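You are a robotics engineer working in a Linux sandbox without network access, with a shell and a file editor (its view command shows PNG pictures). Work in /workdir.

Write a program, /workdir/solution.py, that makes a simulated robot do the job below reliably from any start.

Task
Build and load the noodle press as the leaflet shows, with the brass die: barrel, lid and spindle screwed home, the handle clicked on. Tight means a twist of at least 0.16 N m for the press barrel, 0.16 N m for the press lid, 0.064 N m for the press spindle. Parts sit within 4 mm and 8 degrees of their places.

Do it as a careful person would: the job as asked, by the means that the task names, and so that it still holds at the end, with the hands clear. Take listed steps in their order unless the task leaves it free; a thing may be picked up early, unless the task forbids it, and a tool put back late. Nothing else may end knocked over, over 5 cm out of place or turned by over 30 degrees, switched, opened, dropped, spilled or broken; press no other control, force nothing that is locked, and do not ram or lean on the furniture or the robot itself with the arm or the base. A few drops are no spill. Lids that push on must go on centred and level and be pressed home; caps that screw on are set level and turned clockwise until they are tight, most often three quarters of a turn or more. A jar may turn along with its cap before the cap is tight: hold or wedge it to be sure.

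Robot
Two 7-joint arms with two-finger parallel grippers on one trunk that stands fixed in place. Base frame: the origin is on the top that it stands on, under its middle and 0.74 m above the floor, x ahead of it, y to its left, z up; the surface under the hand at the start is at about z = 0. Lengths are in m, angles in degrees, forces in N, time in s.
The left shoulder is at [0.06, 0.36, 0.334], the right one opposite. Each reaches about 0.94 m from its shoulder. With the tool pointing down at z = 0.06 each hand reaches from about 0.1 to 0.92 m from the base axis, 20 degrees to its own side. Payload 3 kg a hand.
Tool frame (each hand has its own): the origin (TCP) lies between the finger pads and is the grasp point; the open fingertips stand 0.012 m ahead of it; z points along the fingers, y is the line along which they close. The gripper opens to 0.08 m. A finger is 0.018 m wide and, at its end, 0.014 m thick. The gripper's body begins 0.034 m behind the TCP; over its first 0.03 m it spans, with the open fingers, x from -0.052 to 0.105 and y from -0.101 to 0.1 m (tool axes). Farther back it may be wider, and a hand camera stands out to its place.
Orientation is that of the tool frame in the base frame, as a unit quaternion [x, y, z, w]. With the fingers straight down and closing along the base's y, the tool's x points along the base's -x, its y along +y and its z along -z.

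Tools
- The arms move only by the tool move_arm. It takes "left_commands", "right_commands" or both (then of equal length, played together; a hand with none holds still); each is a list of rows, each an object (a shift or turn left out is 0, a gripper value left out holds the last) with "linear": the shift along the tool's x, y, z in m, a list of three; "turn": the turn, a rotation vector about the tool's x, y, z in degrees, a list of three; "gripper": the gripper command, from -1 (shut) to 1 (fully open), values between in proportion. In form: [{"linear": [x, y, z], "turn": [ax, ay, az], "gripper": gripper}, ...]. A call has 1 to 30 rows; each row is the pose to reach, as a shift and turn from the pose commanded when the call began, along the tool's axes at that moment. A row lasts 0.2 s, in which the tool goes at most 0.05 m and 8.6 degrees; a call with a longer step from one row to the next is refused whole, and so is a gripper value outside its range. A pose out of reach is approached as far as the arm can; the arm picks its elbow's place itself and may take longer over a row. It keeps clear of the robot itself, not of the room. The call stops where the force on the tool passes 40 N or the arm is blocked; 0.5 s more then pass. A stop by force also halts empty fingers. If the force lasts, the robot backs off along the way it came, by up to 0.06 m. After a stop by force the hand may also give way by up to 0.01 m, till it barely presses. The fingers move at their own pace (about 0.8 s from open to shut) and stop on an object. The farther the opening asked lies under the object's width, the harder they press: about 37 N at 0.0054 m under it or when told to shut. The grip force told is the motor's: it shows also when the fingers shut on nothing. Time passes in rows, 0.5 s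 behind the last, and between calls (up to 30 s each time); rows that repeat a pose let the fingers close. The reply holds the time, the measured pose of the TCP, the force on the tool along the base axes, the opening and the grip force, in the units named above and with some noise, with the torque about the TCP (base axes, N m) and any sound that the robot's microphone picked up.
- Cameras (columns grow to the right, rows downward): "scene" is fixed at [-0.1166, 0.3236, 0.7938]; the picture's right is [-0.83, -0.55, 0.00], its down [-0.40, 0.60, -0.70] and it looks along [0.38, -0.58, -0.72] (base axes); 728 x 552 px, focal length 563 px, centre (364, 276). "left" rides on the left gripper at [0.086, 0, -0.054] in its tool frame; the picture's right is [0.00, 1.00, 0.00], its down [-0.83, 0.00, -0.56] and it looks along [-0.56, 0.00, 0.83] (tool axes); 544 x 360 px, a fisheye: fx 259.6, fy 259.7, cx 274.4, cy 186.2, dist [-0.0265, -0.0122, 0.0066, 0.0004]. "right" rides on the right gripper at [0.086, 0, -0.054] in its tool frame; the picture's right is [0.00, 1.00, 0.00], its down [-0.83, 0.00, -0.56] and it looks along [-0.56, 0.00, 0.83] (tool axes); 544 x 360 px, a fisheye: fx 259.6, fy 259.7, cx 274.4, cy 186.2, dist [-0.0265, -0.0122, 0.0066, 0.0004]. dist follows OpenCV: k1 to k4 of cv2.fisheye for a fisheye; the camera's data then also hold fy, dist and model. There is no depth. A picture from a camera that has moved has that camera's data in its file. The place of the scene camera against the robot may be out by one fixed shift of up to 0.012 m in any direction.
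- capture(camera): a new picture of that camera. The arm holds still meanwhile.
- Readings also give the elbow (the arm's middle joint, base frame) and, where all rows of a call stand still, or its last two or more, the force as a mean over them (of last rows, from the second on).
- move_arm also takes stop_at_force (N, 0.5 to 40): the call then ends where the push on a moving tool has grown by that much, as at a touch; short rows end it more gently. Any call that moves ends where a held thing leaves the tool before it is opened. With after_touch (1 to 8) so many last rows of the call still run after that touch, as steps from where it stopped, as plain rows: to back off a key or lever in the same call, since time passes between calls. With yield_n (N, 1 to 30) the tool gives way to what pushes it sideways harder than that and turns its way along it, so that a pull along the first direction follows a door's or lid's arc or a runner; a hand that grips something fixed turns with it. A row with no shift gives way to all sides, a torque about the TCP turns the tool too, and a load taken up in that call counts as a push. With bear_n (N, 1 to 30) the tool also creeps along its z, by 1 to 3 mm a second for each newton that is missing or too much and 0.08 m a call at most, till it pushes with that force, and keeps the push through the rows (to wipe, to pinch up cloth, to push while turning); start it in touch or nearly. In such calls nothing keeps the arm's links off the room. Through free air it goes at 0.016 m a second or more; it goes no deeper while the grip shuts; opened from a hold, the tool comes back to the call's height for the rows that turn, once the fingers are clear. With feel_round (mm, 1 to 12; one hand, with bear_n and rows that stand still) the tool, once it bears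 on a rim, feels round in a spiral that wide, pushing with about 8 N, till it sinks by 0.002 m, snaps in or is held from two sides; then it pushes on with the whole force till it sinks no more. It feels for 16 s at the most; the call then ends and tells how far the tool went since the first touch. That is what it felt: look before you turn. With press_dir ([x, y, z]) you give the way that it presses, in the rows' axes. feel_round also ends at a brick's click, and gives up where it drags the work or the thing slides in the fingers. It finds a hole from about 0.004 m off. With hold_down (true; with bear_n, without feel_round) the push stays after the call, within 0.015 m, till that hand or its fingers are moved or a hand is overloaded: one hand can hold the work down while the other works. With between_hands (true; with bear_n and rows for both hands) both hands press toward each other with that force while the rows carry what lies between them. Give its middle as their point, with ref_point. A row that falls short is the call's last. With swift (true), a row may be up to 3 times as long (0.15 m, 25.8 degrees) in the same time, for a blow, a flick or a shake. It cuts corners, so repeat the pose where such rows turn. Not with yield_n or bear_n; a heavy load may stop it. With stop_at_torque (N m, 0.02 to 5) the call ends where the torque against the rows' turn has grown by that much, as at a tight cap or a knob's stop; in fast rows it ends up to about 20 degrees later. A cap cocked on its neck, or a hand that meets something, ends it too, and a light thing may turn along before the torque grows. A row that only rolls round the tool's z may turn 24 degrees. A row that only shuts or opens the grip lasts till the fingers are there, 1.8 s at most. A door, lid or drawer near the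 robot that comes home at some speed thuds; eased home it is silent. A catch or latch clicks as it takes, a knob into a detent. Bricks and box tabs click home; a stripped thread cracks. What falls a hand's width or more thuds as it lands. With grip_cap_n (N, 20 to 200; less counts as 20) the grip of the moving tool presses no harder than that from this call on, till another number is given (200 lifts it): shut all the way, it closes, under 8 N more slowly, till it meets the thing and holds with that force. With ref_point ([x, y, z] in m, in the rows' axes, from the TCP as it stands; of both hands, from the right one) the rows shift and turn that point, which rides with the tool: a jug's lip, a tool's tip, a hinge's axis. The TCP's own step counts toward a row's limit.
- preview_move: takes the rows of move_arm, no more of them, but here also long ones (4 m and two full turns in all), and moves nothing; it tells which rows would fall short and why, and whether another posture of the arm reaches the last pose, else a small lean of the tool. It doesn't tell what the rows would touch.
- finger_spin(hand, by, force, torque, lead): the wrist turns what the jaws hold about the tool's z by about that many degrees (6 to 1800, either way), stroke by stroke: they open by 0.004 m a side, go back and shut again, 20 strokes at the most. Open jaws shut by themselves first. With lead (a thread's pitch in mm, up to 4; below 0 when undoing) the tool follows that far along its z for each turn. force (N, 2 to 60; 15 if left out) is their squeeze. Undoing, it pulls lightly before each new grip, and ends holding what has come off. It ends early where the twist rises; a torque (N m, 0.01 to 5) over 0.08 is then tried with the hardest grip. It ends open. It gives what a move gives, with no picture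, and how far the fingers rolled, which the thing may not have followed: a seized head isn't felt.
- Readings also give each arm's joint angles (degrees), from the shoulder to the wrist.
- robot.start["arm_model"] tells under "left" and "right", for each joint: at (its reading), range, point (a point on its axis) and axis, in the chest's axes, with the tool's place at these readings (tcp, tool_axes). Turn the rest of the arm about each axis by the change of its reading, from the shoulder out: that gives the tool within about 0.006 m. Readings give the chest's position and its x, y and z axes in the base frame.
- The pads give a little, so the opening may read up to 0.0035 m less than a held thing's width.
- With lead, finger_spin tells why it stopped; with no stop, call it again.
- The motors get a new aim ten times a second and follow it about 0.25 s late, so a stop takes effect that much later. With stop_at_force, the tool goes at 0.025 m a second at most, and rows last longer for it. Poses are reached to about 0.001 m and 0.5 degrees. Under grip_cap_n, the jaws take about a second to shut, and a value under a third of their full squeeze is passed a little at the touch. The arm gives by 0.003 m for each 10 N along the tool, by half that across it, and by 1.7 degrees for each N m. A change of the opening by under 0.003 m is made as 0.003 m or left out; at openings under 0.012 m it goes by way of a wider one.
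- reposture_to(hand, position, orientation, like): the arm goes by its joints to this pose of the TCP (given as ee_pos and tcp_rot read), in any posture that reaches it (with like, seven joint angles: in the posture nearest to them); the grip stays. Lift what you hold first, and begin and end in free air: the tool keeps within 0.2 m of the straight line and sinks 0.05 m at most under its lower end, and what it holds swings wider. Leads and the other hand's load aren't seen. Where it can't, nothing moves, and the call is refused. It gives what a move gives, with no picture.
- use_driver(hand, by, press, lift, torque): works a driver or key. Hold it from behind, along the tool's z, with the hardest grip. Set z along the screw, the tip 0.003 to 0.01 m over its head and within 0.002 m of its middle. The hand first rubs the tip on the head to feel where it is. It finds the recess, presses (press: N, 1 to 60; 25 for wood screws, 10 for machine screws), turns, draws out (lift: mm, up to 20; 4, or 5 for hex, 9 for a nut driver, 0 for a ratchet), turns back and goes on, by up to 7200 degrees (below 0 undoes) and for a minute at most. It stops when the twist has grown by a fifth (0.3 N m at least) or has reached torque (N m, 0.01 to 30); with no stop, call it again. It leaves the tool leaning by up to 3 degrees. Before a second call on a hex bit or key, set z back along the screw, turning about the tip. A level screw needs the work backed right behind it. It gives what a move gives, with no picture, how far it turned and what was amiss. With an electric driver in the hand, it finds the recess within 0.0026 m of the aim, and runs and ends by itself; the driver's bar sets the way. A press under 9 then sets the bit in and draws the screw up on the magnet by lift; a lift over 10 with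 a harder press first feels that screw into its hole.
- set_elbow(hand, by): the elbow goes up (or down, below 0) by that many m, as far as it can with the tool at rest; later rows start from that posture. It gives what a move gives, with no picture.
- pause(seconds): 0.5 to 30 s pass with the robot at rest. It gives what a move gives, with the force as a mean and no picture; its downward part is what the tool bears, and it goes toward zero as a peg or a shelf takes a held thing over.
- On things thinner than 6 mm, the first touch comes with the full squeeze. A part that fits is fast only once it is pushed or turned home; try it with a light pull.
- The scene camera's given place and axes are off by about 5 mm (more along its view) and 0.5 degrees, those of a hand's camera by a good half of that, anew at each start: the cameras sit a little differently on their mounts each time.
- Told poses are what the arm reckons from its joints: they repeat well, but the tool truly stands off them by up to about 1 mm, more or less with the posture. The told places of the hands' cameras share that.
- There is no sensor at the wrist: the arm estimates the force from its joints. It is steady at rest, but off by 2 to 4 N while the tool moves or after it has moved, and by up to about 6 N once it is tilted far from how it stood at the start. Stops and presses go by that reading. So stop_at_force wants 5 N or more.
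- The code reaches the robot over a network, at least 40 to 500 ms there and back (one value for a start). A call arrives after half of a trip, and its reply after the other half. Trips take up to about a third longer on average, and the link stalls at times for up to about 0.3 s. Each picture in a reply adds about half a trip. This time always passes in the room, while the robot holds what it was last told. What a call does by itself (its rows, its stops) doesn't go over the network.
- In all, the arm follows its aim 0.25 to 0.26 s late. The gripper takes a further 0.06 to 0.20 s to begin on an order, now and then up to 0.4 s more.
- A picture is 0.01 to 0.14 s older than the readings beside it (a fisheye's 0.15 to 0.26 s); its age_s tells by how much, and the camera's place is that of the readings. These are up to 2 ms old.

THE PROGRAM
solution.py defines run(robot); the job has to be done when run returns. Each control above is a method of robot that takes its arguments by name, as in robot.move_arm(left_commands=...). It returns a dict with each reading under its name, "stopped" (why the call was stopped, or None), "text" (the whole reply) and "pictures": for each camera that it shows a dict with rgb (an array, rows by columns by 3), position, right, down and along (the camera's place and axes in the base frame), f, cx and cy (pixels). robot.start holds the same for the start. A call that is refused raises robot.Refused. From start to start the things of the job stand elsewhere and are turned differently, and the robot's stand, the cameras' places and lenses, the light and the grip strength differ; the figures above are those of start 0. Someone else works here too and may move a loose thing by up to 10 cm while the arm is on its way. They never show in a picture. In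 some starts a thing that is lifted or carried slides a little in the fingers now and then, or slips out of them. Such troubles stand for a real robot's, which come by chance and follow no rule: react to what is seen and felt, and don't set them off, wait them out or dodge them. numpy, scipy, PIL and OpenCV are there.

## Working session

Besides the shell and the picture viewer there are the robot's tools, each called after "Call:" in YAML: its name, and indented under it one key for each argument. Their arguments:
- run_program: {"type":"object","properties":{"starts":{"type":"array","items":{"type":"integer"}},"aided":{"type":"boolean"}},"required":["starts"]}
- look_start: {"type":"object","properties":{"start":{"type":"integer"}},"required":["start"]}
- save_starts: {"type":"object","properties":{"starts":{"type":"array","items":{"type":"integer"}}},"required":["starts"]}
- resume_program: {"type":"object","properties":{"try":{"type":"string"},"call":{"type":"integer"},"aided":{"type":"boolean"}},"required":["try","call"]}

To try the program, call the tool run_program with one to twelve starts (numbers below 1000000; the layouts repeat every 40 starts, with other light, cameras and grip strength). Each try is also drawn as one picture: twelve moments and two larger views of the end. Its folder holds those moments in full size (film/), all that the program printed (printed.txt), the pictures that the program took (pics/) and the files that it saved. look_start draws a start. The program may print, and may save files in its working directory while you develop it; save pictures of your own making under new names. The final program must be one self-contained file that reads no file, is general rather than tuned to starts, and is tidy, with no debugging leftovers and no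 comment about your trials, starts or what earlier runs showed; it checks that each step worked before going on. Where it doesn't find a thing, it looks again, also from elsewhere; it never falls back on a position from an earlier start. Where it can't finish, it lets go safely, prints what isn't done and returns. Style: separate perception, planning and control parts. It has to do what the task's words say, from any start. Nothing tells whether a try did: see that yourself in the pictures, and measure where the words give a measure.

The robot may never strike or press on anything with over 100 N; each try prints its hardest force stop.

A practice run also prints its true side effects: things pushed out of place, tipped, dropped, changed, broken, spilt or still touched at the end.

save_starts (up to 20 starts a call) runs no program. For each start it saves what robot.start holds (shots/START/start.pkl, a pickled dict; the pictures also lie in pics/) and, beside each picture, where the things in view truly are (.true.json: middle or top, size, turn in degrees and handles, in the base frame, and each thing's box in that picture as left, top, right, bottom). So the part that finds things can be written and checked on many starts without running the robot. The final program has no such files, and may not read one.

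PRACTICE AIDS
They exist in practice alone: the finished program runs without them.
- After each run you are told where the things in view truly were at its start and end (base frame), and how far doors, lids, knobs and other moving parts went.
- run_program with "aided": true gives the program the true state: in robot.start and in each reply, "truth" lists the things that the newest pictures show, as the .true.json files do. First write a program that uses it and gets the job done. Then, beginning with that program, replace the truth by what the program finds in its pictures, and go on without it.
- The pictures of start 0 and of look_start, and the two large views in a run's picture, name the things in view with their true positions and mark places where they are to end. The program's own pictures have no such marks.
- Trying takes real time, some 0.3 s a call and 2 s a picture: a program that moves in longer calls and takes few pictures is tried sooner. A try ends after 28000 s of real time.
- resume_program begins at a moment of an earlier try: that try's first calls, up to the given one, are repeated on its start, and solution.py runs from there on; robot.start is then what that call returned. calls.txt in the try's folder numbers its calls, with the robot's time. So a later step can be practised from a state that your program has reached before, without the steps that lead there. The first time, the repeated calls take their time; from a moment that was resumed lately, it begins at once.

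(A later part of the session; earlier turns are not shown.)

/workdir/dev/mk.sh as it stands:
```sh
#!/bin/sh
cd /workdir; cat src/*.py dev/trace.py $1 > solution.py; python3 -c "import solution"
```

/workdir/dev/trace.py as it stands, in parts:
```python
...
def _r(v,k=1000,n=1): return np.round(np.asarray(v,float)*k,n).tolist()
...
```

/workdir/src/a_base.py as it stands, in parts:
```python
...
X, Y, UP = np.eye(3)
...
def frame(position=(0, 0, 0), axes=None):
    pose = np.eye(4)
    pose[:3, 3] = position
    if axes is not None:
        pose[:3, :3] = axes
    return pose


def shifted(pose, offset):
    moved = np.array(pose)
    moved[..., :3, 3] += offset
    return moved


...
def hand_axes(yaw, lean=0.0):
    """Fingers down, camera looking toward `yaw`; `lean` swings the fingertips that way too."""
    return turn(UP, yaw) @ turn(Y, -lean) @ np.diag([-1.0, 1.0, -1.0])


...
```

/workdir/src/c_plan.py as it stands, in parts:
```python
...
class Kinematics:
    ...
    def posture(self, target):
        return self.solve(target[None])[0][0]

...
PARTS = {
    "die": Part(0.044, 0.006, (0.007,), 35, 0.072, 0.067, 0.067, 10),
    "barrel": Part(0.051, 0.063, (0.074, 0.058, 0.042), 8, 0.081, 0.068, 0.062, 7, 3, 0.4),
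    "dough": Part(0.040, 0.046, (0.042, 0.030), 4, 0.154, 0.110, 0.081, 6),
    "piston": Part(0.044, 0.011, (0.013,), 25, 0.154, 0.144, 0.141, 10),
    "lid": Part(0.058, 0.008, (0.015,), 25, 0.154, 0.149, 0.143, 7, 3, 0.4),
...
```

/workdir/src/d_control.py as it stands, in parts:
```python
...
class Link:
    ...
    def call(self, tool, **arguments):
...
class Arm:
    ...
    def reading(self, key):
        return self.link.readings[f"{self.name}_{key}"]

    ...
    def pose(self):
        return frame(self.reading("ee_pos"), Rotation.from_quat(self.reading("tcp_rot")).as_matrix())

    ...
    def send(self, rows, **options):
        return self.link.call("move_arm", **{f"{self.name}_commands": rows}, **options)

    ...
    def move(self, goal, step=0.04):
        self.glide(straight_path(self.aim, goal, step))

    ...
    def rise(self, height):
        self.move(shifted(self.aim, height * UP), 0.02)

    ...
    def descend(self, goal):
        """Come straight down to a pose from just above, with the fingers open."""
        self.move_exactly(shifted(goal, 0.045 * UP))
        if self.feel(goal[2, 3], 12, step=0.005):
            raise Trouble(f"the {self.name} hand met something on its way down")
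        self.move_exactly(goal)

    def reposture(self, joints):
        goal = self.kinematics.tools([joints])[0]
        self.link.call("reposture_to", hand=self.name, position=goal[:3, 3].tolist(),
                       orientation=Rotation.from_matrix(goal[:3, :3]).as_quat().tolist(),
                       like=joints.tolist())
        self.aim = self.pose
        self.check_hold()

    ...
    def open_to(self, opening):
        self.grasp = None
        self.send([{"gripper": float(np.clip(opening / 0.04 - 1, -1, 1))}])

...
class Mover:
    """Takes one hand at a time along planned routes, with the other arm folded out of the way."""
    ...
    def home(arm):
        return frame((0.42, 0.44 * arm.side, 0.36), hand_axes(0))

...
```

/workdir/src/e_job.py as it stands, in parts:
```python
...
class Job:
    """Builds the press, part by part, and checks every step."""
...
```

```bash
cd /workdir && cut -c1-220 runs/008_start0/printed.txt; cut -c1-260 runs/009_start0/printed.txt; sed -n '/^def run/,$p' runs/009_start0/solution.py | head -50; head -12 runs/010_start0/printed.txt | cut -c1-200
```

```text
0.039 0.0389 0.1 0.0392 0.5
0.038 0.0367 1.6 0.0365 1.9
0.038 0.0365 1.9 0.0365 1.9
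0.037 0.0362 1.1 0.0362 1.8
0.037 0.0356 2.3 0.0356 2.0
TRUE rice dough roll [0.38, 0.066, 0.034] [0.041, 0.041, 0.06] 111.0 0 [0.004, 0.064] {}
0.036 0.0362 1.7 0.0362 1.7
TRUE rice dough roll [0.38, 0.066, 0.034] [0.041, 0.041, 0.06] 111.0 0 [0.004, 0.064] {}
0.035 0.0313 3.5 0.0354 0.6
TRUE rice dough roll [0.38, 0.066, 0.034] [0.041, 0.041, 0.06] 110.0 0 [0.004, 0.064] {}
0.034 0.0335 1.5 0.0335 1.5
TRUE rice dough roll [0.38, 0.066, 0.034] [0.041, 0.041, 0.06] 110.0 0 [0.004, 0.064] {}
0.032 0.0316 0.8 0.0321 1.2
TRUE rice dough roll [0.38, 0.066, 0.034] [0.041, 0.041, 0.06] 109.0 0 [0.004, 0.064] {}
0.028 0.0275 7.5 0.0275 7.9
TRUE rice dough roll [0.38, 0.066, 0.034] [0.041, 0.041, 0.06] 109.0 0 [0.004, 0.064] {}
0.0 0.0159 31.0 0.0143 24.9
TRUE rice dough roll [0.38, 0.066, 0.034] [0.041, 0.041, 0.06] 107.0 0 [0.004, 0.064] {}
grip left t 298.7 [0.3799, 0.0654, 0.0623] [-89.8, 0.2, 0.0] F [-0.1, -1.9, 0.7] M [-0.01, -0.2, 0.05] gap 0.0597 0.1 STOP  {}
one 3mm [(40.0, 37.0, 37.0), (40.0, 37.0, 37.0), (40.0, 37.0, 37.0), (40.0, 37.0, 37.0), (40.0, 37.0, 37.0)]
one 3.5mm [(40.0, 37.0, 37.0), (40.0, 37.0, 37.0), (40.0, 37.0, 37.0), (40.0, 37.0, 37.0), (40.0, 37.0, 37.0)]
one 5mm [(42.1, 37.0, 37.0), (42.1, 37.0, 37.0), (42.1, 37.0, 37.0), (42.1, 37.0, 37.0), (42.1, 37.0, 37.0)]
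one 9mm [(45.9, 37.0, 37.0), (45.9, 37.0, 37.0), (45.9, 37.0, 37.0), (45.9, 37.0, 37.0), (45.9, 37.0, 37.0)]
ramp1 [(45.9, 35.9, 35.9), (45.9, 37.0, 37.0), (45.9, 37.0, 37.0), (45.9, 37.0, 37.0), (45.9, 37.0, 37.0)]
ramp.5 [(42.9, 37.0, 37.0), (42.9, 37.0, 37.0), (42.9, 37.0, 37.0), (42.9, 37.0, 37.0), (42.9, 37.0, 37.0)]
grip left t 414.6 [0.3795, 0.0659, 0.0613] [-89.6, 0.2, -0.1] F [0.2, -0.6, 0.8] M [-0.06, -0.12, 0.18] gap 0.0459 0.0 STOP  {}
grip left t 416.1 [0.3796, 0.0659, 0.0613] [-89.6, 0.2, -0.1] F [0.3, -0.6, 0.8] M [-0.06, -0.12, 0.18] gap 0.04 0.1 STOP  {}
grip left t 417.4 [0.3797, 0.0659, 0.0615] [-89.6, 0.2, -0.1] F [0.5, -0.6, 0.9] M [-0.06, -0.14, 0.17] gap 0.0354 1.5 STOP stopped in row 1 (left hand): the held thing left the tool; the commanded pose is now the measured one {}
 left t 418.5 [0.3797, 0.0659, 0.0615] [-89.6, 0.2, -0.1] F [0.5, -0.6, 0.9] M [-0.05, -0.14, 0.18] gap 0.0356 2.1 STOP  {}
TRUE rice dough roll [0.38, 0.067, 0.062] [0.041, 0.041, 0.06] 111.0 0 [0.032, 0.092] {}
 left t 420.1 [0.3799, 0.0665, 0.0892] [-90.2, 0.2, -0.2] F [0.3, -1.0, -0.9] M [-0.14, -0.12, -0.18] gap 0.0354 1.4 STOP  {}
TRUE rice dough roll [0.379, 0.066, 0.213] [0.041, 0.041, 0.06] 111.0 0 [0.183, 0.243] {}
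 left t 422.3 [0.3796, 0.0662, 0.2403] [-90.0, 0.0, -0.2] F [0.8, -0.4, -2.6] M [-0.17, -0.05, -0.03] gap 0.0356 2.1 STOP  {}
TRUE rice dough roll [0.309, -0.16, 0.195] [0.041, 0.041, 0.06] 111.0 0 [0.165, 0.225] {}
 left t 428.3 [0.3093, -0.1607, 0.2225] [-89.8, -0.1, 0.2] F [0.3, -0.4, -0.2] M [0.03, -0.24, 0.19] gap 0.0356 2.6 STOP  {}
TRUE rice dough roll [0.309, -0.159, 0.14] [0.041, 0.041, 0.06] 111.0 1 [0.11, 0.171] {}
grip left t 436.0 [0.3093, -0.1592, 0.1678] [-90.3, 0.1, -0.6] F [0.3, -1.9, -0.5] M [0.18, 0.01, 0.18] gap 0.0545 0.0 STOP  {}
TRUE rice dough roll [0.308, -0.159, 0.111] [0.041, 0.041, 0.06] 110.0 0 [0.081, 0.141] {}
def run(robot):
    r=R(robot); h='left'
    r.last=robot.pause(seconds=0.5)
    def gr(ws,h='right'):
        x=r.last=robot.move_arm(**{h+'_commands':[{'gripper':G(w)} for w in ws]}); return x[h+'_finger_gap']
    for name,seq in [('one 3mm',[[0.040],[0.037]]),('one 3.5mm',[[0.0405],[0.037]]),('one 5mm',[[0.042],[0.037]]),('one 9mm',[[0.046],[0.037]]),('ramp1',[[0.046],np.linspace(0.045,0.037,9)]),('ramp.5',[[0.043],np.linspace(0.0425,0.037,12)])]:
        out=[]
        for k in range(5):
            gr([0.055]); a=gr(seq[0]); b=gr(seq[1]); c=robot.pause(seconds=0.5)['right_finger_gap']; out.append((round(a*1000,1),round(b*1000,1),round(c*1000,1)))
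        print(name,out)
    Rm=rz(-90)@DOWN; B=np.array([0.380,0.066,0.0])
    r.grip(h,0.046); r.cap(h,'b0'); r.grip(h,0.040); r.grip(h,0.0365); r.raw(h,[{},{}])
    r.go(h,B+[0,0,0.09],Rm,step=0.01);r.true('dough r',h); r.show(h)
    r.go(h,B+[0,0,0.24],Rm);r.true('dough r',h); r.show(h)
    r.go(h,S+[0,0,0.24],Rm)
    r.fine(h,S+[0,0,0.222],Rm); r.cap(h,'b1');r.true('dough r',h); r.show(h)
    r.go(h,S+[0,0,0.168],Rm,step=0.003,stop_at_force=6); r.cap(h,'b2');r.true('dough r',h)
    r.grip(h,0.055);r.true('dough r',h)
    r.go(h,S+[0,0,0.22],Rm); r.cap(h,'b3')
grip left t 447.2 [0.1401, -0.1084, 0.0271] [179.9, 0.2, -0.2] F [-2.0, -2.7, -1.1] M [0.2, -0.27, -0.02] gap 0.0424 37.1 STOP  {}
touch left t 456.6 [0.3098, -0.1595, 0.1796] [-89.8, 0.1, 0.1] F [0.7, -2.4, 0.9] M [0.28, -0.29, -0.02] gap 0.0424 36.7 STOP stopped in row 11 (left hand): the force on the tool changed by as much as
TRUE press piston [0.309, -0.159, 0.165] [0.044, 0.044, 0.024] -103.0 0 [0.152, 0.177] {}
grip left t 458.1 [0.3089, -0.1601, 0.1784] [-89.8, 0.2, 0.0] F [0.3, -2.2, 0.0] M [0.22, -0.16, -0.02] gap 0.0605 0.0 STOP  {}
TRUE press piston [0.311, -0.161, 0.159] [0.044, 0.044, 0.024] -102.0 15 [0.139, 0.178] {}
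0 it found no way there; nothing moved
90 it found no way there; nothing moved
-90 it found no way there; nothing moved
180 it found no way there; nothing moved
every row is in reach
[-49.3, -27.5, 2.0, 143.7, 1.2, 63.8, -48.0]
[51.1, -12.5, 0.1, 137.6, 0.0, 54.8, -38.9]
```

```bash
cd /workdir && ls runs/052_start7/pics | head -40 | paste - - - - - -; python3 - <<'E'
import cv2,glob,numpy as np
f=sorted(glob.glob('/workdir/runs/052_start7/pics/*right.png'))
ims=[cv2.resize(cv2.imread(x)[170:360,170:380],None,fx=2,fy=2,interpolation=cv2.INTER_CUBIC) for x in f[-15:][:8]]
cv2.imwrite('/workdir/v/a.png',np.vstack([np.hstack(ims[:4]),np.hstack(ims[4:])]))
E
```

```text
218_right.json	218_right.png	220_right.json	220_right.png	222_right.json	222_right.png
224_right.json	224_right.png	226_right.json	226_right.png	228_right.json	228_right.png
230_right.json	230_right.png	232_right.json	232_right.png	234_right.json	234_right.png
236_right.json	236_right.png	238_right.json	238_right.png	240_right.json	240_right.png
242_right.json	242_right.png	244_right.json	244_right.png	247_right.json	247_right.png
```

View /workdir/v/a.png

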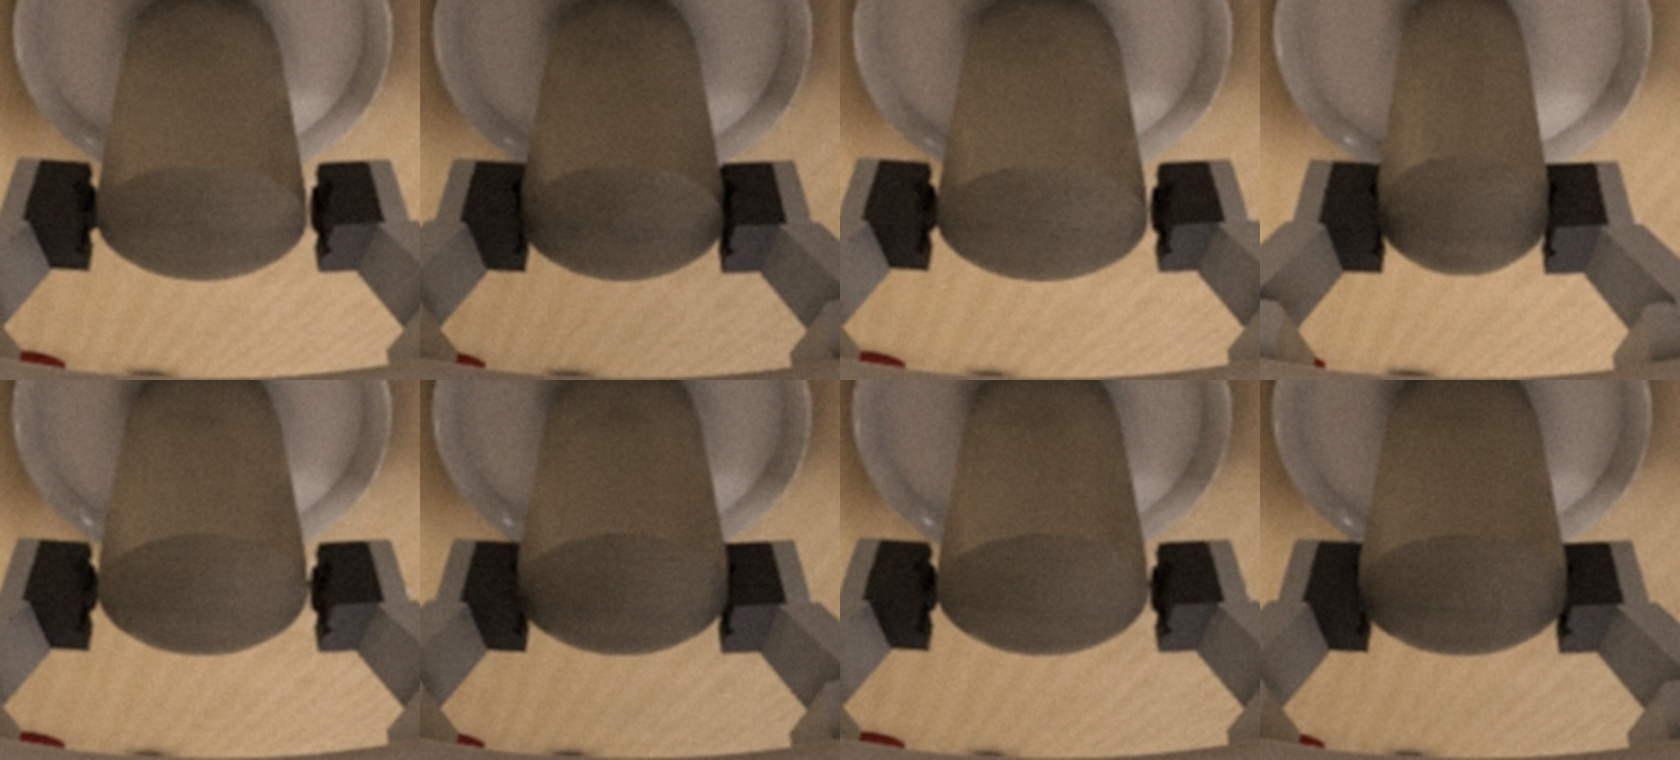

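```bash
cd /workdir && cat > dev/x_soft.py <<'E'
def run(robot):
    J=_J['job']=Job(robot); arm=J.arms[1]
    if abs(J.arms[0].pose[2,3]-0.045)<0.03: arm=J.arms[0]
    width=PARTS['dough'].width
    def show(tag,r):
        t=[t for t in robot.capture(camera=arm.name)['truth'] if 'roll' in t['name']]
        print(tag,'t %.1f gap %.4f force %.1f  %s'%(r['time_s'],arm.gap,arm.reading('finger_force'),(r['stopped'] or '')[:150]),[(v) for k,v in t[0].items() if k in('centre','yaw','tilt')] if t else '',np.round(arm.pose[:3,3],4))
    def go(o,**k): show('ask %.5f'%o,arm.send([{"gripper": float(np.clip(o / 0.04 - 1, -1, 1))}],**k))
    go(0.046)
    r=J.link.call('finger_spin',hand=arm.name,by=-6,force=2,lead=-1); show('spin',r); print(r['text'][:300])
    for k in range(2): show('pause',J.link.call('pause',seconds=0.5))
    r=J.link.call('finger_spin',hand=arm.name,by=-200,force=2,lead=-1); show('spin',r); print(r['text'][:300])
    for k in range(2): show('pause',J.link.call('pause',seconds=0.5))
E
dev/mk.sh dev/x_soft.py
```

```text
(no output)
```

Call:
resume_program:
  try: "050_start7"
  call: 176
  aided: true

```text
start 7: the program ran to its end; ended at 508 s after 14 calls; force stops 0; side effects: np dough broken; picture: runs/053_start7/film.png
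truly, at the start (base frame, m): brass vermicelli die middle [0.386, 0.185, 0.007], turned 150.0 degrees; rice dough roll middle [0.432, 0.32, 0.034], turned 101.0 degrees; press piston middle [0.46, -0.081, 0.012], turned 78.0 degrees; press barrel middle [0.421, 0.085, 0.027], turned -123.0 degrees; press lid middle [0.182, 0.016, 0.019], turned -143.0 degrees; press spindle middle [0.364, -0.039, 0.056], turned -94.0 degrees; press handle middle [0.246, -0.138, 0.012], turned -47.0 degrees; leaflet middle [0.653, 0.163, 0.133], turned -88.0 degrees; spindle block middle [0.364, -0.039, 0.015], turned 86.0 degrees; dough saucer middle [0.432, 0.32, 0.007], turned 101.0 degrees; steel ribbon die middle [0.26, 0.38, 0.007], turned -90.0 degrees
truly, at the end (base frame, m): rice dough roll middle [0.462, 0.326, 0.02], turned -112.0 degrees; press barrel middle [0.31, 0.14, 0.108], turned -44.0 degrees; press lid middle [0.182, 0.016, 0.019], turned -143.0 degrees; press spindle middle [0.364, -0.039, 0.056], turned -94.0 degrees; press handle middle [0.246, -0.138, 0.012], turned -47.0 degrees; dough saucer middle [0.432, 0.32, 0.007], turned 101.0 degrees; steel ribbon die middle [0.26, 0.38, 0.007], turned -90.0 degrees; leaflet middle [0.653, 0.163, 0.133], turned -88.0 degrees; gas knob middle [0.475, 0.63, 0.014], turned -135.0 degrees; inner cap middle [0.39, 0.635, 0.007], turned -90.0 degrees; spindle block middle [0.364, -0.039, 0.015], turned 86.0 degrees; gas knob middle [0.475, 0.705, 0.014], turned -55.0 degrees; brass inner crown middle [0.39, 0.715, 0.01], turned -90.0 degrees
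ask 0.04600 t 470.2 gap 0.0456 force 0.0   [[0.432, 0.32, 0.034], 101.0, 0] [0.432  0.3204 0.0614]
spin t 476.7 gap 0.0319 force 0.1   [[0.435, 0.309, 0.034], 94.0, 1] [0.4312 0.3205 0.0618]
time_s: 476.7
left_ee_pos: [-0.0494, 0.9274, 0.3588]
left_tcp_rot: [-0.302, 0.953, 0.016, 0.022]
left_force: [-2.6, -0.9, 0.9]
left_mean force: [-2.52, -0.93, 0.98]
left_moment: [0.1, -0.3, -0.16]
left_finger_gap: 0.0799
left_finger_force: 0.0
left_joint angles: [0.0, -29.8, -90.1, 110.0, -29.9, 69.
pause t 478.3 gap 0.0319 force 0.1   [[0.435, 0.309, 0.034], 94.0, 1] [0.4312 0.3205 0.0618]
pause t 479.9 gap 0.0319 force 0.0   [[0.435, 0.309, 0.034], 94.0, 1] [0.4312 0.3205 0.0618]
spin t 504.4 gap 0.0000 force 6.8  the grip shut on nothing [[0.462, 0.326, 0.02], -112.0, 77] [0.4321 0.3198 0.0594]
time_s: 504.4
left_ee_pos: [-0.0494, 0.9274, 0.3588]
left_tcp_rot: [-0.302, 0.953, 0.016, 0.022]
left_force: [-2.5, -0.8, 1.0]
left_mean force: [-2.38, -0.91, 0.94]
left_moment: [0.08, -0.3, -0.16]
left_finger_gap: 0.0799
left_finger_force: 0.0
left_joint angles: [0.0, -29.8, -90.1, 110.0, -29.8, 69
pause t 506.0 gap 0.0000 force 6.5   [[0.462, 0.326, 0.02], -112.0, 77] [0.4321 0.3198 0.0594]
pause t 507.7 gap 0.0000 force 6.4   [[0.462, 0.326, 0.02], -112.0, 77] [0.4321 0.3198 0.0594]
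```

```bash
cd /workdir && cat > dev/x_soft.py <<'E'
def run(robot):
    J=_J['job']=Job(robot); L,R=J.arms
    def dough(r): 
        t=[t for t in r.get('truth') or [] if 'roll' in t['name']]; return t[0] if t else None
    t=dough(robot.start)
    if t is None: print('unseen'); return
    for a in J.arms: a.open_to(.058); a.rise(max(.36-a.aim[2,3],0))
    arm=L; R.reposture(R.kinematics.posture(Mover.home(R))); R.reposture(R.PARKED)
    log=open('soft.txt','w')
    def say(*a): print(*a,file=log,flush=True)
    def look():
        return dough(robot.capture(camera=arm.name))
    def go(o):
        r=arm.send([{"gripper": float(np.clip(o / 0.04 - 1, -1, 1))}]); return r
    for yaw in (-90,-30,-150):
        c=np.array(t['centre']); tool=frame((c[0],c[1],0.0615),hand_axes(yaw))
        if yaw==-90: arm.reposture(arm.kinematics.posture(shifted(tool,.25*UP)))
        arm.move(shifted(tool,.06*UP)); arm.descend(tool)
        say('yaw',yaw,'dough',t['yaw'],'rel15',(t['yaw']-yaw)%30,'rel45',(t['yaw']-yaw)%45)
        line=''
        for opening in np.arange(0.039,0.035,-0.00025):
            go(0.046); r=go(opening); g0,f0=arm.gap,arm.reading('finger_force'); fs=[]
            for k in range(2): J.link.call('pause',seconds=0.5); fs.append(arm.reading('finger_force'))
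            line+='  %.2f%s:%.1f/%.1f>%.1f/%.1f'%(opening*1000,'L'*bool(r['stopped']),g0*1000,f0,arm.gap*1000,np.mean(fs))
            if np.mean(fs)>=0.75 and arm.gap<0.0378: break
        say(line)
        go(arm.gap); t1=look()
        arm.rise(.04); arm.move(shifted(arm.aim,(0,0,.1))); arm.move(shifted(tool,.02*UP)); t2=look()
        say('  shift',_r(np.array(t1['centre'])-c,1000,0),t1['yaw']-t['yaw'],'lifted',_r(np.array(t2['centre'])-t1['centre'],1000,0),t2['tilt'],arm.gap,arm.reading('finger_force'))
        arm.move(shifted(tool,.001*UP),.005); arm.open_to(.058); arm.rise(.06); t=look()
E
dev/mk.sh dev/x_soft.py
```

```text
(no output)
```

Call:
run_program:
  starts: [7,58,44,0,1,2]
  aided: true

```text
start 7: the program ran to its end; ended at 121 s after 76 calls; force stops 0; side effects: none; picture: runs/054_start7/film.png
truly, at the start (base frame, m): brass vermicelli die middle [0.386, 0.185, 0.007], turned 150.0 degrees; rice dough roll middle [0.432, 0.32, 0.034], turned 101.0 degrees; press piston middle [0.46, -0.081, 0.012], turned 78.0 degrees; press barrel middle [0.421, 0.085, 0.027], turned -123.0 degrees; press lid middle [0.182, 0.016, 0.019], turned -143.0 degrees; press spindle middle [0.364, -0.039, 0.056], turned -94.0 degrees; press handle middle [0.246, -0.138, 0.012], turned -47.0 degrees; leaflet middle [0.653, 0.163, 0.133], turned -88.0 degrees; spindle block middle [0.364, -0.039, 0.015], turned 86.0 degrees; dough saucer middle [0.432, 0.32, 0.007], turned 101.0 degrees; steel ribbon die middle [0.26, 0.38, 0.007], turned -90.0 degrees
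truly, at the end (base frame, m): brass vermicelli die middle [0.386, 0.185, 0.007], turned 150.0 degrees; rice dough roll middle [0.435, 0.319, 0.034], turned 105.0 degrees; press piston middle [0.46, -0.081, 0.012], turned 78.0 degrees; press barrel middle [0.421, 0.085, 0.027], turned -123.0 degrees; press lid middle [0.182, 0.016, 0.019], turned -143.0 degrees; press spindle middle [0.364, -0.039, 0.056], turned -94.0 degrees; press handle middle [0.246, -0.138, 0.012], turned -47.0 degrees; dough saucer middle [0.433, 0.32, 0.007], turned 101.0 degrees; steel ribbon die middle [0.26, 0.38, 0.007], turned -90.0 degrees; leaflet middle [0.653, 0.163, 0.133], turned -88.0 degrees; spindle block middle [0.364, -0.039, 0.015], turned 86.0 degrees

start 58: the program ran to its end; ended at 127 s after 89 calls; force stops 0; side effects: none; picture: runs/054_start58/film.png
truly, at the start (base frame, m): brass vermicelli die middle [0.515, 0.201, 0.007], turned -82.0 degrees; rice dough roll middle [0.458, 0.374, 0.034], turned 59.0 degrees; press piston middle [0.342, -0.123, 0.012], turned 35.0 degrees; press barrel middle [0.29, 0.255, 0.027], turned 15.0 degrees; press lid middle [0.445, 0.123, 0.019], turned 89.0 degrees; press spindle middle [0.314, 0.016, 0.056], turned -51.0 degrees; press handle middle [0.302, -0.227, 0.012], turned 176.0 degrees; dough saucer middle [0.458, 0.374, 0.007], turned 59.0 degrees; leaflet middle [0.662, 0.064, 0.133], turned -92.0 degrees; gas knob middle [0.475, 0.63, 0.014], turned -135.0 degrees
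truly, at the end (base frame, m): brass vermicelli die middle [0.515, 0.201, 0.007], turned -82.0 degrees; rice dough roll middle [0.458, 0.374, 0.034], turned 60.0 degrees; press piston middle [0.342, -0.123, 0.012], turned 35.0 degrees; press barrel middle [0.29, 0.255, 0.027], turned 15.0 degrees; press lid middle [0.445, 0.123, 0.019], turned 89.0 degrees; press spindle middle [0.314, 0.016, 0.056], turned -51.0 degrees; press handle middle [0.302, -0.227, 0.012], turned 176.0 degrees; dough saucer middle [0.458, 0.374, 0.007], turned 59.0 degrees; steel ribbon die middle [0.26, 0.38, 0.007], turned -90.0 degrees; gas knob middle [0.475, 0.63, 0.014], turned -135.0 degrees; inner cap middle [0.39, 0.635, 0.007], turned -90.0 degrees; gas knob middle [0.475, 0.705, 0.014], turned -55.0 degrees; brass inner crown middle [0.39, 0.715, 0.01], turned -90.0 degrees; leaflet middle [0.662, 0.064, 0.133], turned -92.0 degrees; spindle block middle [0.314, 0.016, 0.015], turned 129.0 degrees; ring cap middle [0.275, 0.75, 0.005], turned -90.0 degrees

start 44: the program ran to its end; ended at 137 s after 101 calls; force stops 0; side effects: none; picture: runs/054_start44/film.png
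truly, at the start (base frame, m): brass vermicelli die middle [0.483, 0.097, 0.007], turned 103.0 degrees; rice dough roll middle [0.374, 0.306, 0.034], turned 68.0 degrees; press piston middle [0.301, -0.27, 0.012], turned -105.0 degrees; press barrel middle [0.432, -0.093, 0.027], turned 10.0 degrees; press lid middle [0.186, -0.018, 0.019], turned 55.0 degrees; press spindle middle [0.282, -0.142, 0.056], turned -105.0 degrees; press handle middle [0.385, -0.406, 0.012], turned -62.0 degrees; leaflet middle [0.646, -0.098, 0.133], turned -92.0 degrees; dough saucer middle [0.374, 0.306, 0.007], turned 68.0 degrees; steel ribbon die middle [0.26, 0.23, 0.007], turned -90.0 degrees; spindle block middle [0.282, -0.142, 0.015], turned 75.0 degrees
truly, at the end (base frame, m): brass vermicelli die middle [0.483, 0.097, 0.007], turned 103.0 degrees; rice dough roll middle [0.373, 0.31, 0.034], turned 76.0 degrees; press piston middle [0.301, -0.27, 0.012], turned -105.0 degrees; press barrel middle [0.432, -0.093, 0.027], turned 10.0 degrees; press lid middle [0.186, -0.018, 0.019], turned 55.0 degrees; press spindle middle [0.282, -0.142, 0.056], turned -105.0 degrees; press handle middle [0.385, -0.406, 0.012], turned -62.0 degrees; dough saucer middle [0.374, 0.306, 0.007], turned 68.0 degrees; steel ribbon die middle [0.26, 0.23, 0.007], turned -90.0 degrees; inner cap middle [0.39, 0.485, 0.007], turned -90.0 degrees; gas knob middle [0.475, 0.48, 0.014], turned -135.0 degrees; brass inner crown middle [0.39, 0.565, 0.01], turned -90.0 degrees; ring cap middle [0.275, 0.6, 0.005], turned -90.0 degrees

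start 0: the program ran to its end; ended at 148 s after 100 calls; force stops 0; side effects: none; picture: runs/054_start0/film.png
truly, at the start (base frame, m): brass vermicelli die middle [0.134, 0.054, 0.007], turned -128.0 degrees; rice dough roll middle [0.38, 0.066, 0.034], turned 111.0 degrees; press piston middle [0.14, -0.108, 0.012], turned 167.0 degrees; press barrel middle [0.367, -0.062, 0.027], turned 86.0 degrees; press lid middle [0.225, -0.331, 0.019], turned 156.0 degrees; press spindle middle [0.353, -0.299, 0.056], turned -58.0 degrees; press handle middle [0.439, -0.402, 0.012], turned 172.0 degrees; leaflet middle [0.583, -0.124, 0.133], turned -91.0 degrees; dough saucer middle [0.38, 0.066, 0.007], turned 111.0 degrees; spindle block middle [0.353, -0.299, 0.015], turned 122.0 degrees
truly, at the end (base frame, m): brass vermicelli die middle [0.134, 0.054, 0.007], turned -128.0 degrees; rice dough roll middle [0.38, 0.064, 0.034], turned 115.0 degrees; press piston middle [0.14, -0.108, 0.012], turned 167.0 degrees; press barrel middle [0.367, -0.062, 0.027], turned 86.0 degrees; press lid middle [0.225, -0.331, 0.019], turned 156.0 degrees; press spindle middle [0.353, -0.299, 0.056], turned -58.0 degrees; press handle middle [0.439, -0.402, 0.012], turned 172.0 degrees; dough saucer middle [0.38, 0.066, 0.007], turned 111.0 degrees; steel ribbon die middle [0.26, 0.08, 0.007], turned -90.0 degrees; leaflet middle [0.583, -0.124, 0.133], turned -91.0 degrees; inner cap middle [0.39, 0.335, 0.007], turned -90.0 degrees; spindle block middle [0.353, -0.299, 0.015], turned 122.0 degrees

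start 1: the program ran to its end; ended at 113 s after 78 calls; force stops 0; side effects: none; picture: runs/054_start1/film.png
truly, at the start (base frame, m): brass vermicelli die middle [0.235, -0.04, 0.007], turned 38.0 degrees; rice dough roll middle [0.373, 0.428, 0.034], turned 103.0 degrees; press piston middle [0.448, -0.112, 0.012], turned -172.0 degrees; press barrel middle [0.345, 0.285, 0.027], turned -50.0 degrees; press lid middle [0.471, 0.045, 0.019], turned 99.0 degrees; press spindle middle [0.347, 0.014, 0.056], turned -95.0 degrees; press handle middle [0.265, -0.148, 0.012], turned 149.0 degrees; leaflet middle [0.641, 0.077, 0.133], turned -92.0 degrees; dough saucer middle [0.373, 0.428, 0.007], turned 103.0 degrees; spindle block middle [0.347, 0.014, 0.015], turned 85.0 degrees
truly, at the end (base frame, m): brass vermicelli die middle [0.235, -0.04, 0.007], turned 38.0 degrees; rice dough roll middle [0.371, 0.429, 0.034], turned 105.0 degrees; press piston middle [0.448, -0.112, 0.012], turned -172.0 degrees; press barrel middle [0.345, 0.285, 0.027], turned -50.0 degrees; press lid middle [0.471, 0.045, 0.019], turned 99.0 degrees; press spindle middle [0.347, 0.014, 0.056], turned -95.0 degrees; press handle middle [0.265, -0.148, 0.012], turned 149.0 degrees; dough saucer middle [0.373, 0.428, 0.007], turned 103.0 degrees; steel ribbon die middle [0.26, 0.38, 0.007], turned -90.0 degrees; inner cap middle [0.39, 0.635, 0.007], turned -90.0 degrees; gas knob middle [0.475, 0.63, 0.014], turned -135.0 degrees; brass inner crown middle [0.39, 0.715, 0.01], turned -90.0 degrees; gas knob middle [0.475, 0.705, 0.014], turned -55.0 degrees; ring cap middle [0.275, 0.75, 0.005], turned -90.0 degrees; spindle block middle [0.347, 0.014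, 0.015], turned 85.0 degrees; leaflet middle [0.641, 0.077, 0.133], turned -92.0 degrees

start 2: the program ran to its end; ended at 108 s after 82 calls; force stops 0; side effects: none; picture: runs/054_start2/film.png
truly, at the start (base frame, m): brass vermicelli die middle [0.143, 0.004, 0.007], turned 14.0 degrees; rice dough roll middle [0.385, 0.087, 0.034], turned 114.0 degrees; press piston middle [0.414, -0.145, 0.012], turned 98.0 degrees; press barrel middle [0.406, -0.041, 0.027], turned -6.0 degrees; press lid middle [0.229, -0.487, 0.019], turned -57.0 degrees; press spindle middle [0.273, -0.292, 0.056], turned -99.0 degrees; press handle middle [0.43, -0.586, 0.012], turned 145.0 degrees; leaflet middle [0.593, -0.138, 0.133], turned -96.0 degrees; dough saucer middle [0.385, 0.087, 0.007], turned 114.0 degrees; spindle block middle [0.273, -0.292, 0.015], turned 81.0 degrees
truly, at the end (base frame, m): brass vermicelli die middle [0.143, 0.004, 0.007], turned 14.0 degrees; rice dough roll middle [0.385, 0.086, 0.034], turned 113.0 degrees; press piston middle [0.414, -0.145, 0.012], turned 98.0 degrees; press barrel middle [0.406, -0.041, 0.027], turned -6.0 degrees; press lid middle [0.229, -0.487, 0.019], turned -57.0 degrees; press spindle middle [0.273, -0.292, 0.056], turned -99.0 degrees; press handle middle [0.43, -0.586, 0.012], turned 145.0 degrees; dough saucer middle [0.385, 0.087, 0.007], turned 114.0 degrees; steel ribbon die middle [0.21, 0.08, 0.007], turned -90.0 degrees; gas knob middle [0.425, 0.33, 0.014], turned -135.0 degrees; inner cap middle [0.34, 0.335, 0.007], turned -90.0 degrees; leaflet middle [0.593, -0.138, 0.133], turned -96.0 degrees; spindle block middle [0.273, -0.292, 0.015], turned 81.0 degrees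; ring cap middle [0.225, 0.45, 0.005], turned -90.0 degrees
```

```bash
cd /workdir && for s in 7 58 44 0 1 2; do echo == $s; cat runs/054_start$s/soft.txt; done | cut -c1-330
```

```text
== 7
yaw -90 dough 101.0 rel15 11.0 rel45 11.0
  39.00:39.1/0.4>39.1/0.3  38.75:37.2/2.0>37.0/1.4
  shift [0.0, 0.0, 0.0] 0.0 lifted [0.0, 0.0, 20.0] 0 0.037 1.0
yaw -30 dough 101.0 rel15 11.0 rel45 41.0
  39.00:39.1/0.9>39.1/0.3  38.75:37.2/1.3>37.2/1.3
  shift [1.0, -1.0, 0.0] 3.0 lifted [1.0, 0.0, 18.0] 1 0.0372 0.9
yaw -150 dough 105.0 rel15 15.0 rel45 30.0
  39.00:37.7/3.0>37.4/1.4
  shift [0.0, 0.0, 0.0] 0.0 lifted [1.0, 0.0, 20.0] 1 0.0372 1.5
== 58
yaw -90 dough 59.0 rel15 29.0 rel45 14.0
  39.00:39.1/0.2>39.1/0.7  38.75:39.8/0.0>39.8/0.1  38.50:36.8/1.4>39.8/0.1  38.25:36.6/1.3>36.6/1.6
  shift [0.0, 0.0, 0.0] 0.0 lifted [0.0, 0.0, 19.0] 1 0.0366 1.3
yaw -30 dough 59.0 rel15 29.0 rel45 44.0
  39.00:38.6/0.3>38.6/0.4  38.75:38.9/0.4>38.9/0.6  38.50:37.0/1.1>37.0/1.6
  shift [0.0, 0.0, 0.0] 0.0 lifted [0.0, 1.0, 20.0] 0 0.037 1.5
yaw -150 dough 59.0 rel15 29.0 rel45 29.0
  39.00:39.1/1.3>39.1/0.7  38.75:37.3/1.3>37.3/1.8
  shift [0.0, 1.0, 0.0] 0.0 lifted [0.0, -1.0, 20.0] 0 0.0373 1.2
== 44
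yaw -90 dough 68.0 rel15 8.0 rel45 23.0
  39.00:39.1/0.6>39.1/0.2  38.75:39.8/0.1>39.8/0.1  38.50:36.5/1.9>39.6/0.1  38.25:37.0/2.6>36.5/1.9
  shift [0.0, -1.0, 0.0] 0.0 lifted [0.0, 1.0, 20.0] 1 0.0365 1.2
yaw -30 dough 68.0 rel15 8.0 rel45 8.0
  39.00:39.9/0.0>39.9/0.1  38.75:38.9/0.0>38.9/0.2  38.50:38.9/0.0>38.9/0.1  38.25:37.9/0.6>37.9/0.5  38.00:38.1/0.2>38.1/0.5  37.75:36.0/1.3>36.0/1.4
  shift [-1.0, 0.0, 0.0] 7.0 lifted [-1.0, 1.0, 19.0] 3 0.036 1.6
yaw -150 dough 75.0 rel15 15.0 rel45 0.0
  39.00:39.1/0.4>39.1/0.2  38.75:37.0/1.3>37.0/1.0
  shift [0.0, 0.0, 0.0] 0.0 lifted [1.0, 2.0, 19.0] 5 0.037 1.2
== 0
yaw -90 dough 111.0 rel15 21.0 rel45 21.0
  39.00:38.9/0.1>39.2/0.6  38.75:37.0/2.5>39.7/0.1  38.50:36.7/2.0>39.7/0.0  38.25:36.7/1.4>36.7/0.8
  shift [1.0, 0.0, 0.0] 1.0 lifted [-1.0, -1.0, 20.0] 1 0.0367 1.0
yaw -30 dough 111.0 rel15 21.0 rel45 6.0
  39.00:38.6/0.2>38.9/0.3  38.75:38.6/0.5>38.9/0.9  38.50:36.7/1.7>36.7/1.4
  shift [1.0, 0.0, 0.0] 3.0 lifted [0.0, 0.0, 19.0] 0 0.0367 0.9
yaw -150 dough 115.0 rel15 25.0 rel45 40.0
  39.00:38.9/0.5>38.9/0.3  38.75:38.3/0.1>38.3/0.3  38.50:38.6/0.9>38.6/0.4  38.25:36.7/2.3>39.4/0.1  38.00:36.7/1.2>36.5/1.4
  shift [0.0, 0.0, 0.0] 0.0 lifted [0.0, 0.0, 20.0] 0 0.0365 1.5
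== 1
yaw -90 dough 103.0 rel15 13.0 rel45 13.0
  39.00:39.1/0.7>39.1/0.4  38.75:36.9/1.5>39.9/0.1  38.50:36.9/1.5>36.9/0.8
  shift [0.0, 1.0, 0.0] 0.0 lifted [0.0, 0.0, 20.0] 0 0.0369 1.2
yaw -30 dough 103.0 rel15 13.0 rel45 43.0
  39.00:39.1/0.5>39.1/0.7  38.75:37.6/2.5>37.2/1.2
  shift [0.0, 0.0, 0.0] 1.0 lifted [0.0, 0.0, 18.0] 2 0.0372 1.5
yaw -150 dough 105.0 rel15 15.0 rel45 30.0
  39.00:37.6/2.4>37.2/1.5
  shift [0.0, -1.0, 0.0] 0.0 lifted [0.0, 0.0, 20.0] 1 0.0372 1.5
== 2
yaw -90 dough 114.0 rel15 24.0 rel45 24.0
  39.00:39.0/0.3>39.0/0.4  38.75:37.4/2.8>37.1/1.1
  shift [0.0, 0.0, 0.0] 0.0 lifted [0.0, -1.0, 20.0] 2 0.0371 1.4
yaw -30 dough 113.0 rel15 23.0 rel45 8.0
  39.00:39.4/0.6>39.4/1.1  38.75:39.8/0.1>39.8/0.1  38.50:36.7/0.9>36.7/1.4
  shift [0.0, 0.0, 0.0] 0.0 lifted [0.0, 0.0, 20.0] 0 0.0367 1.2
yaw -150 dough 113.0 rel15 23.0 rel45 38.0
  39.00:38.6/0.0>38.6/0.6  38.75:39.0/0.3>39.0/0.4  38.50:37.1/1.2>37.1/1.4
  shift [0.0, 0.0, 0.0] 0.0 lifted [0.0, 0.0, 20.0] 0 0.0371 1.3
```

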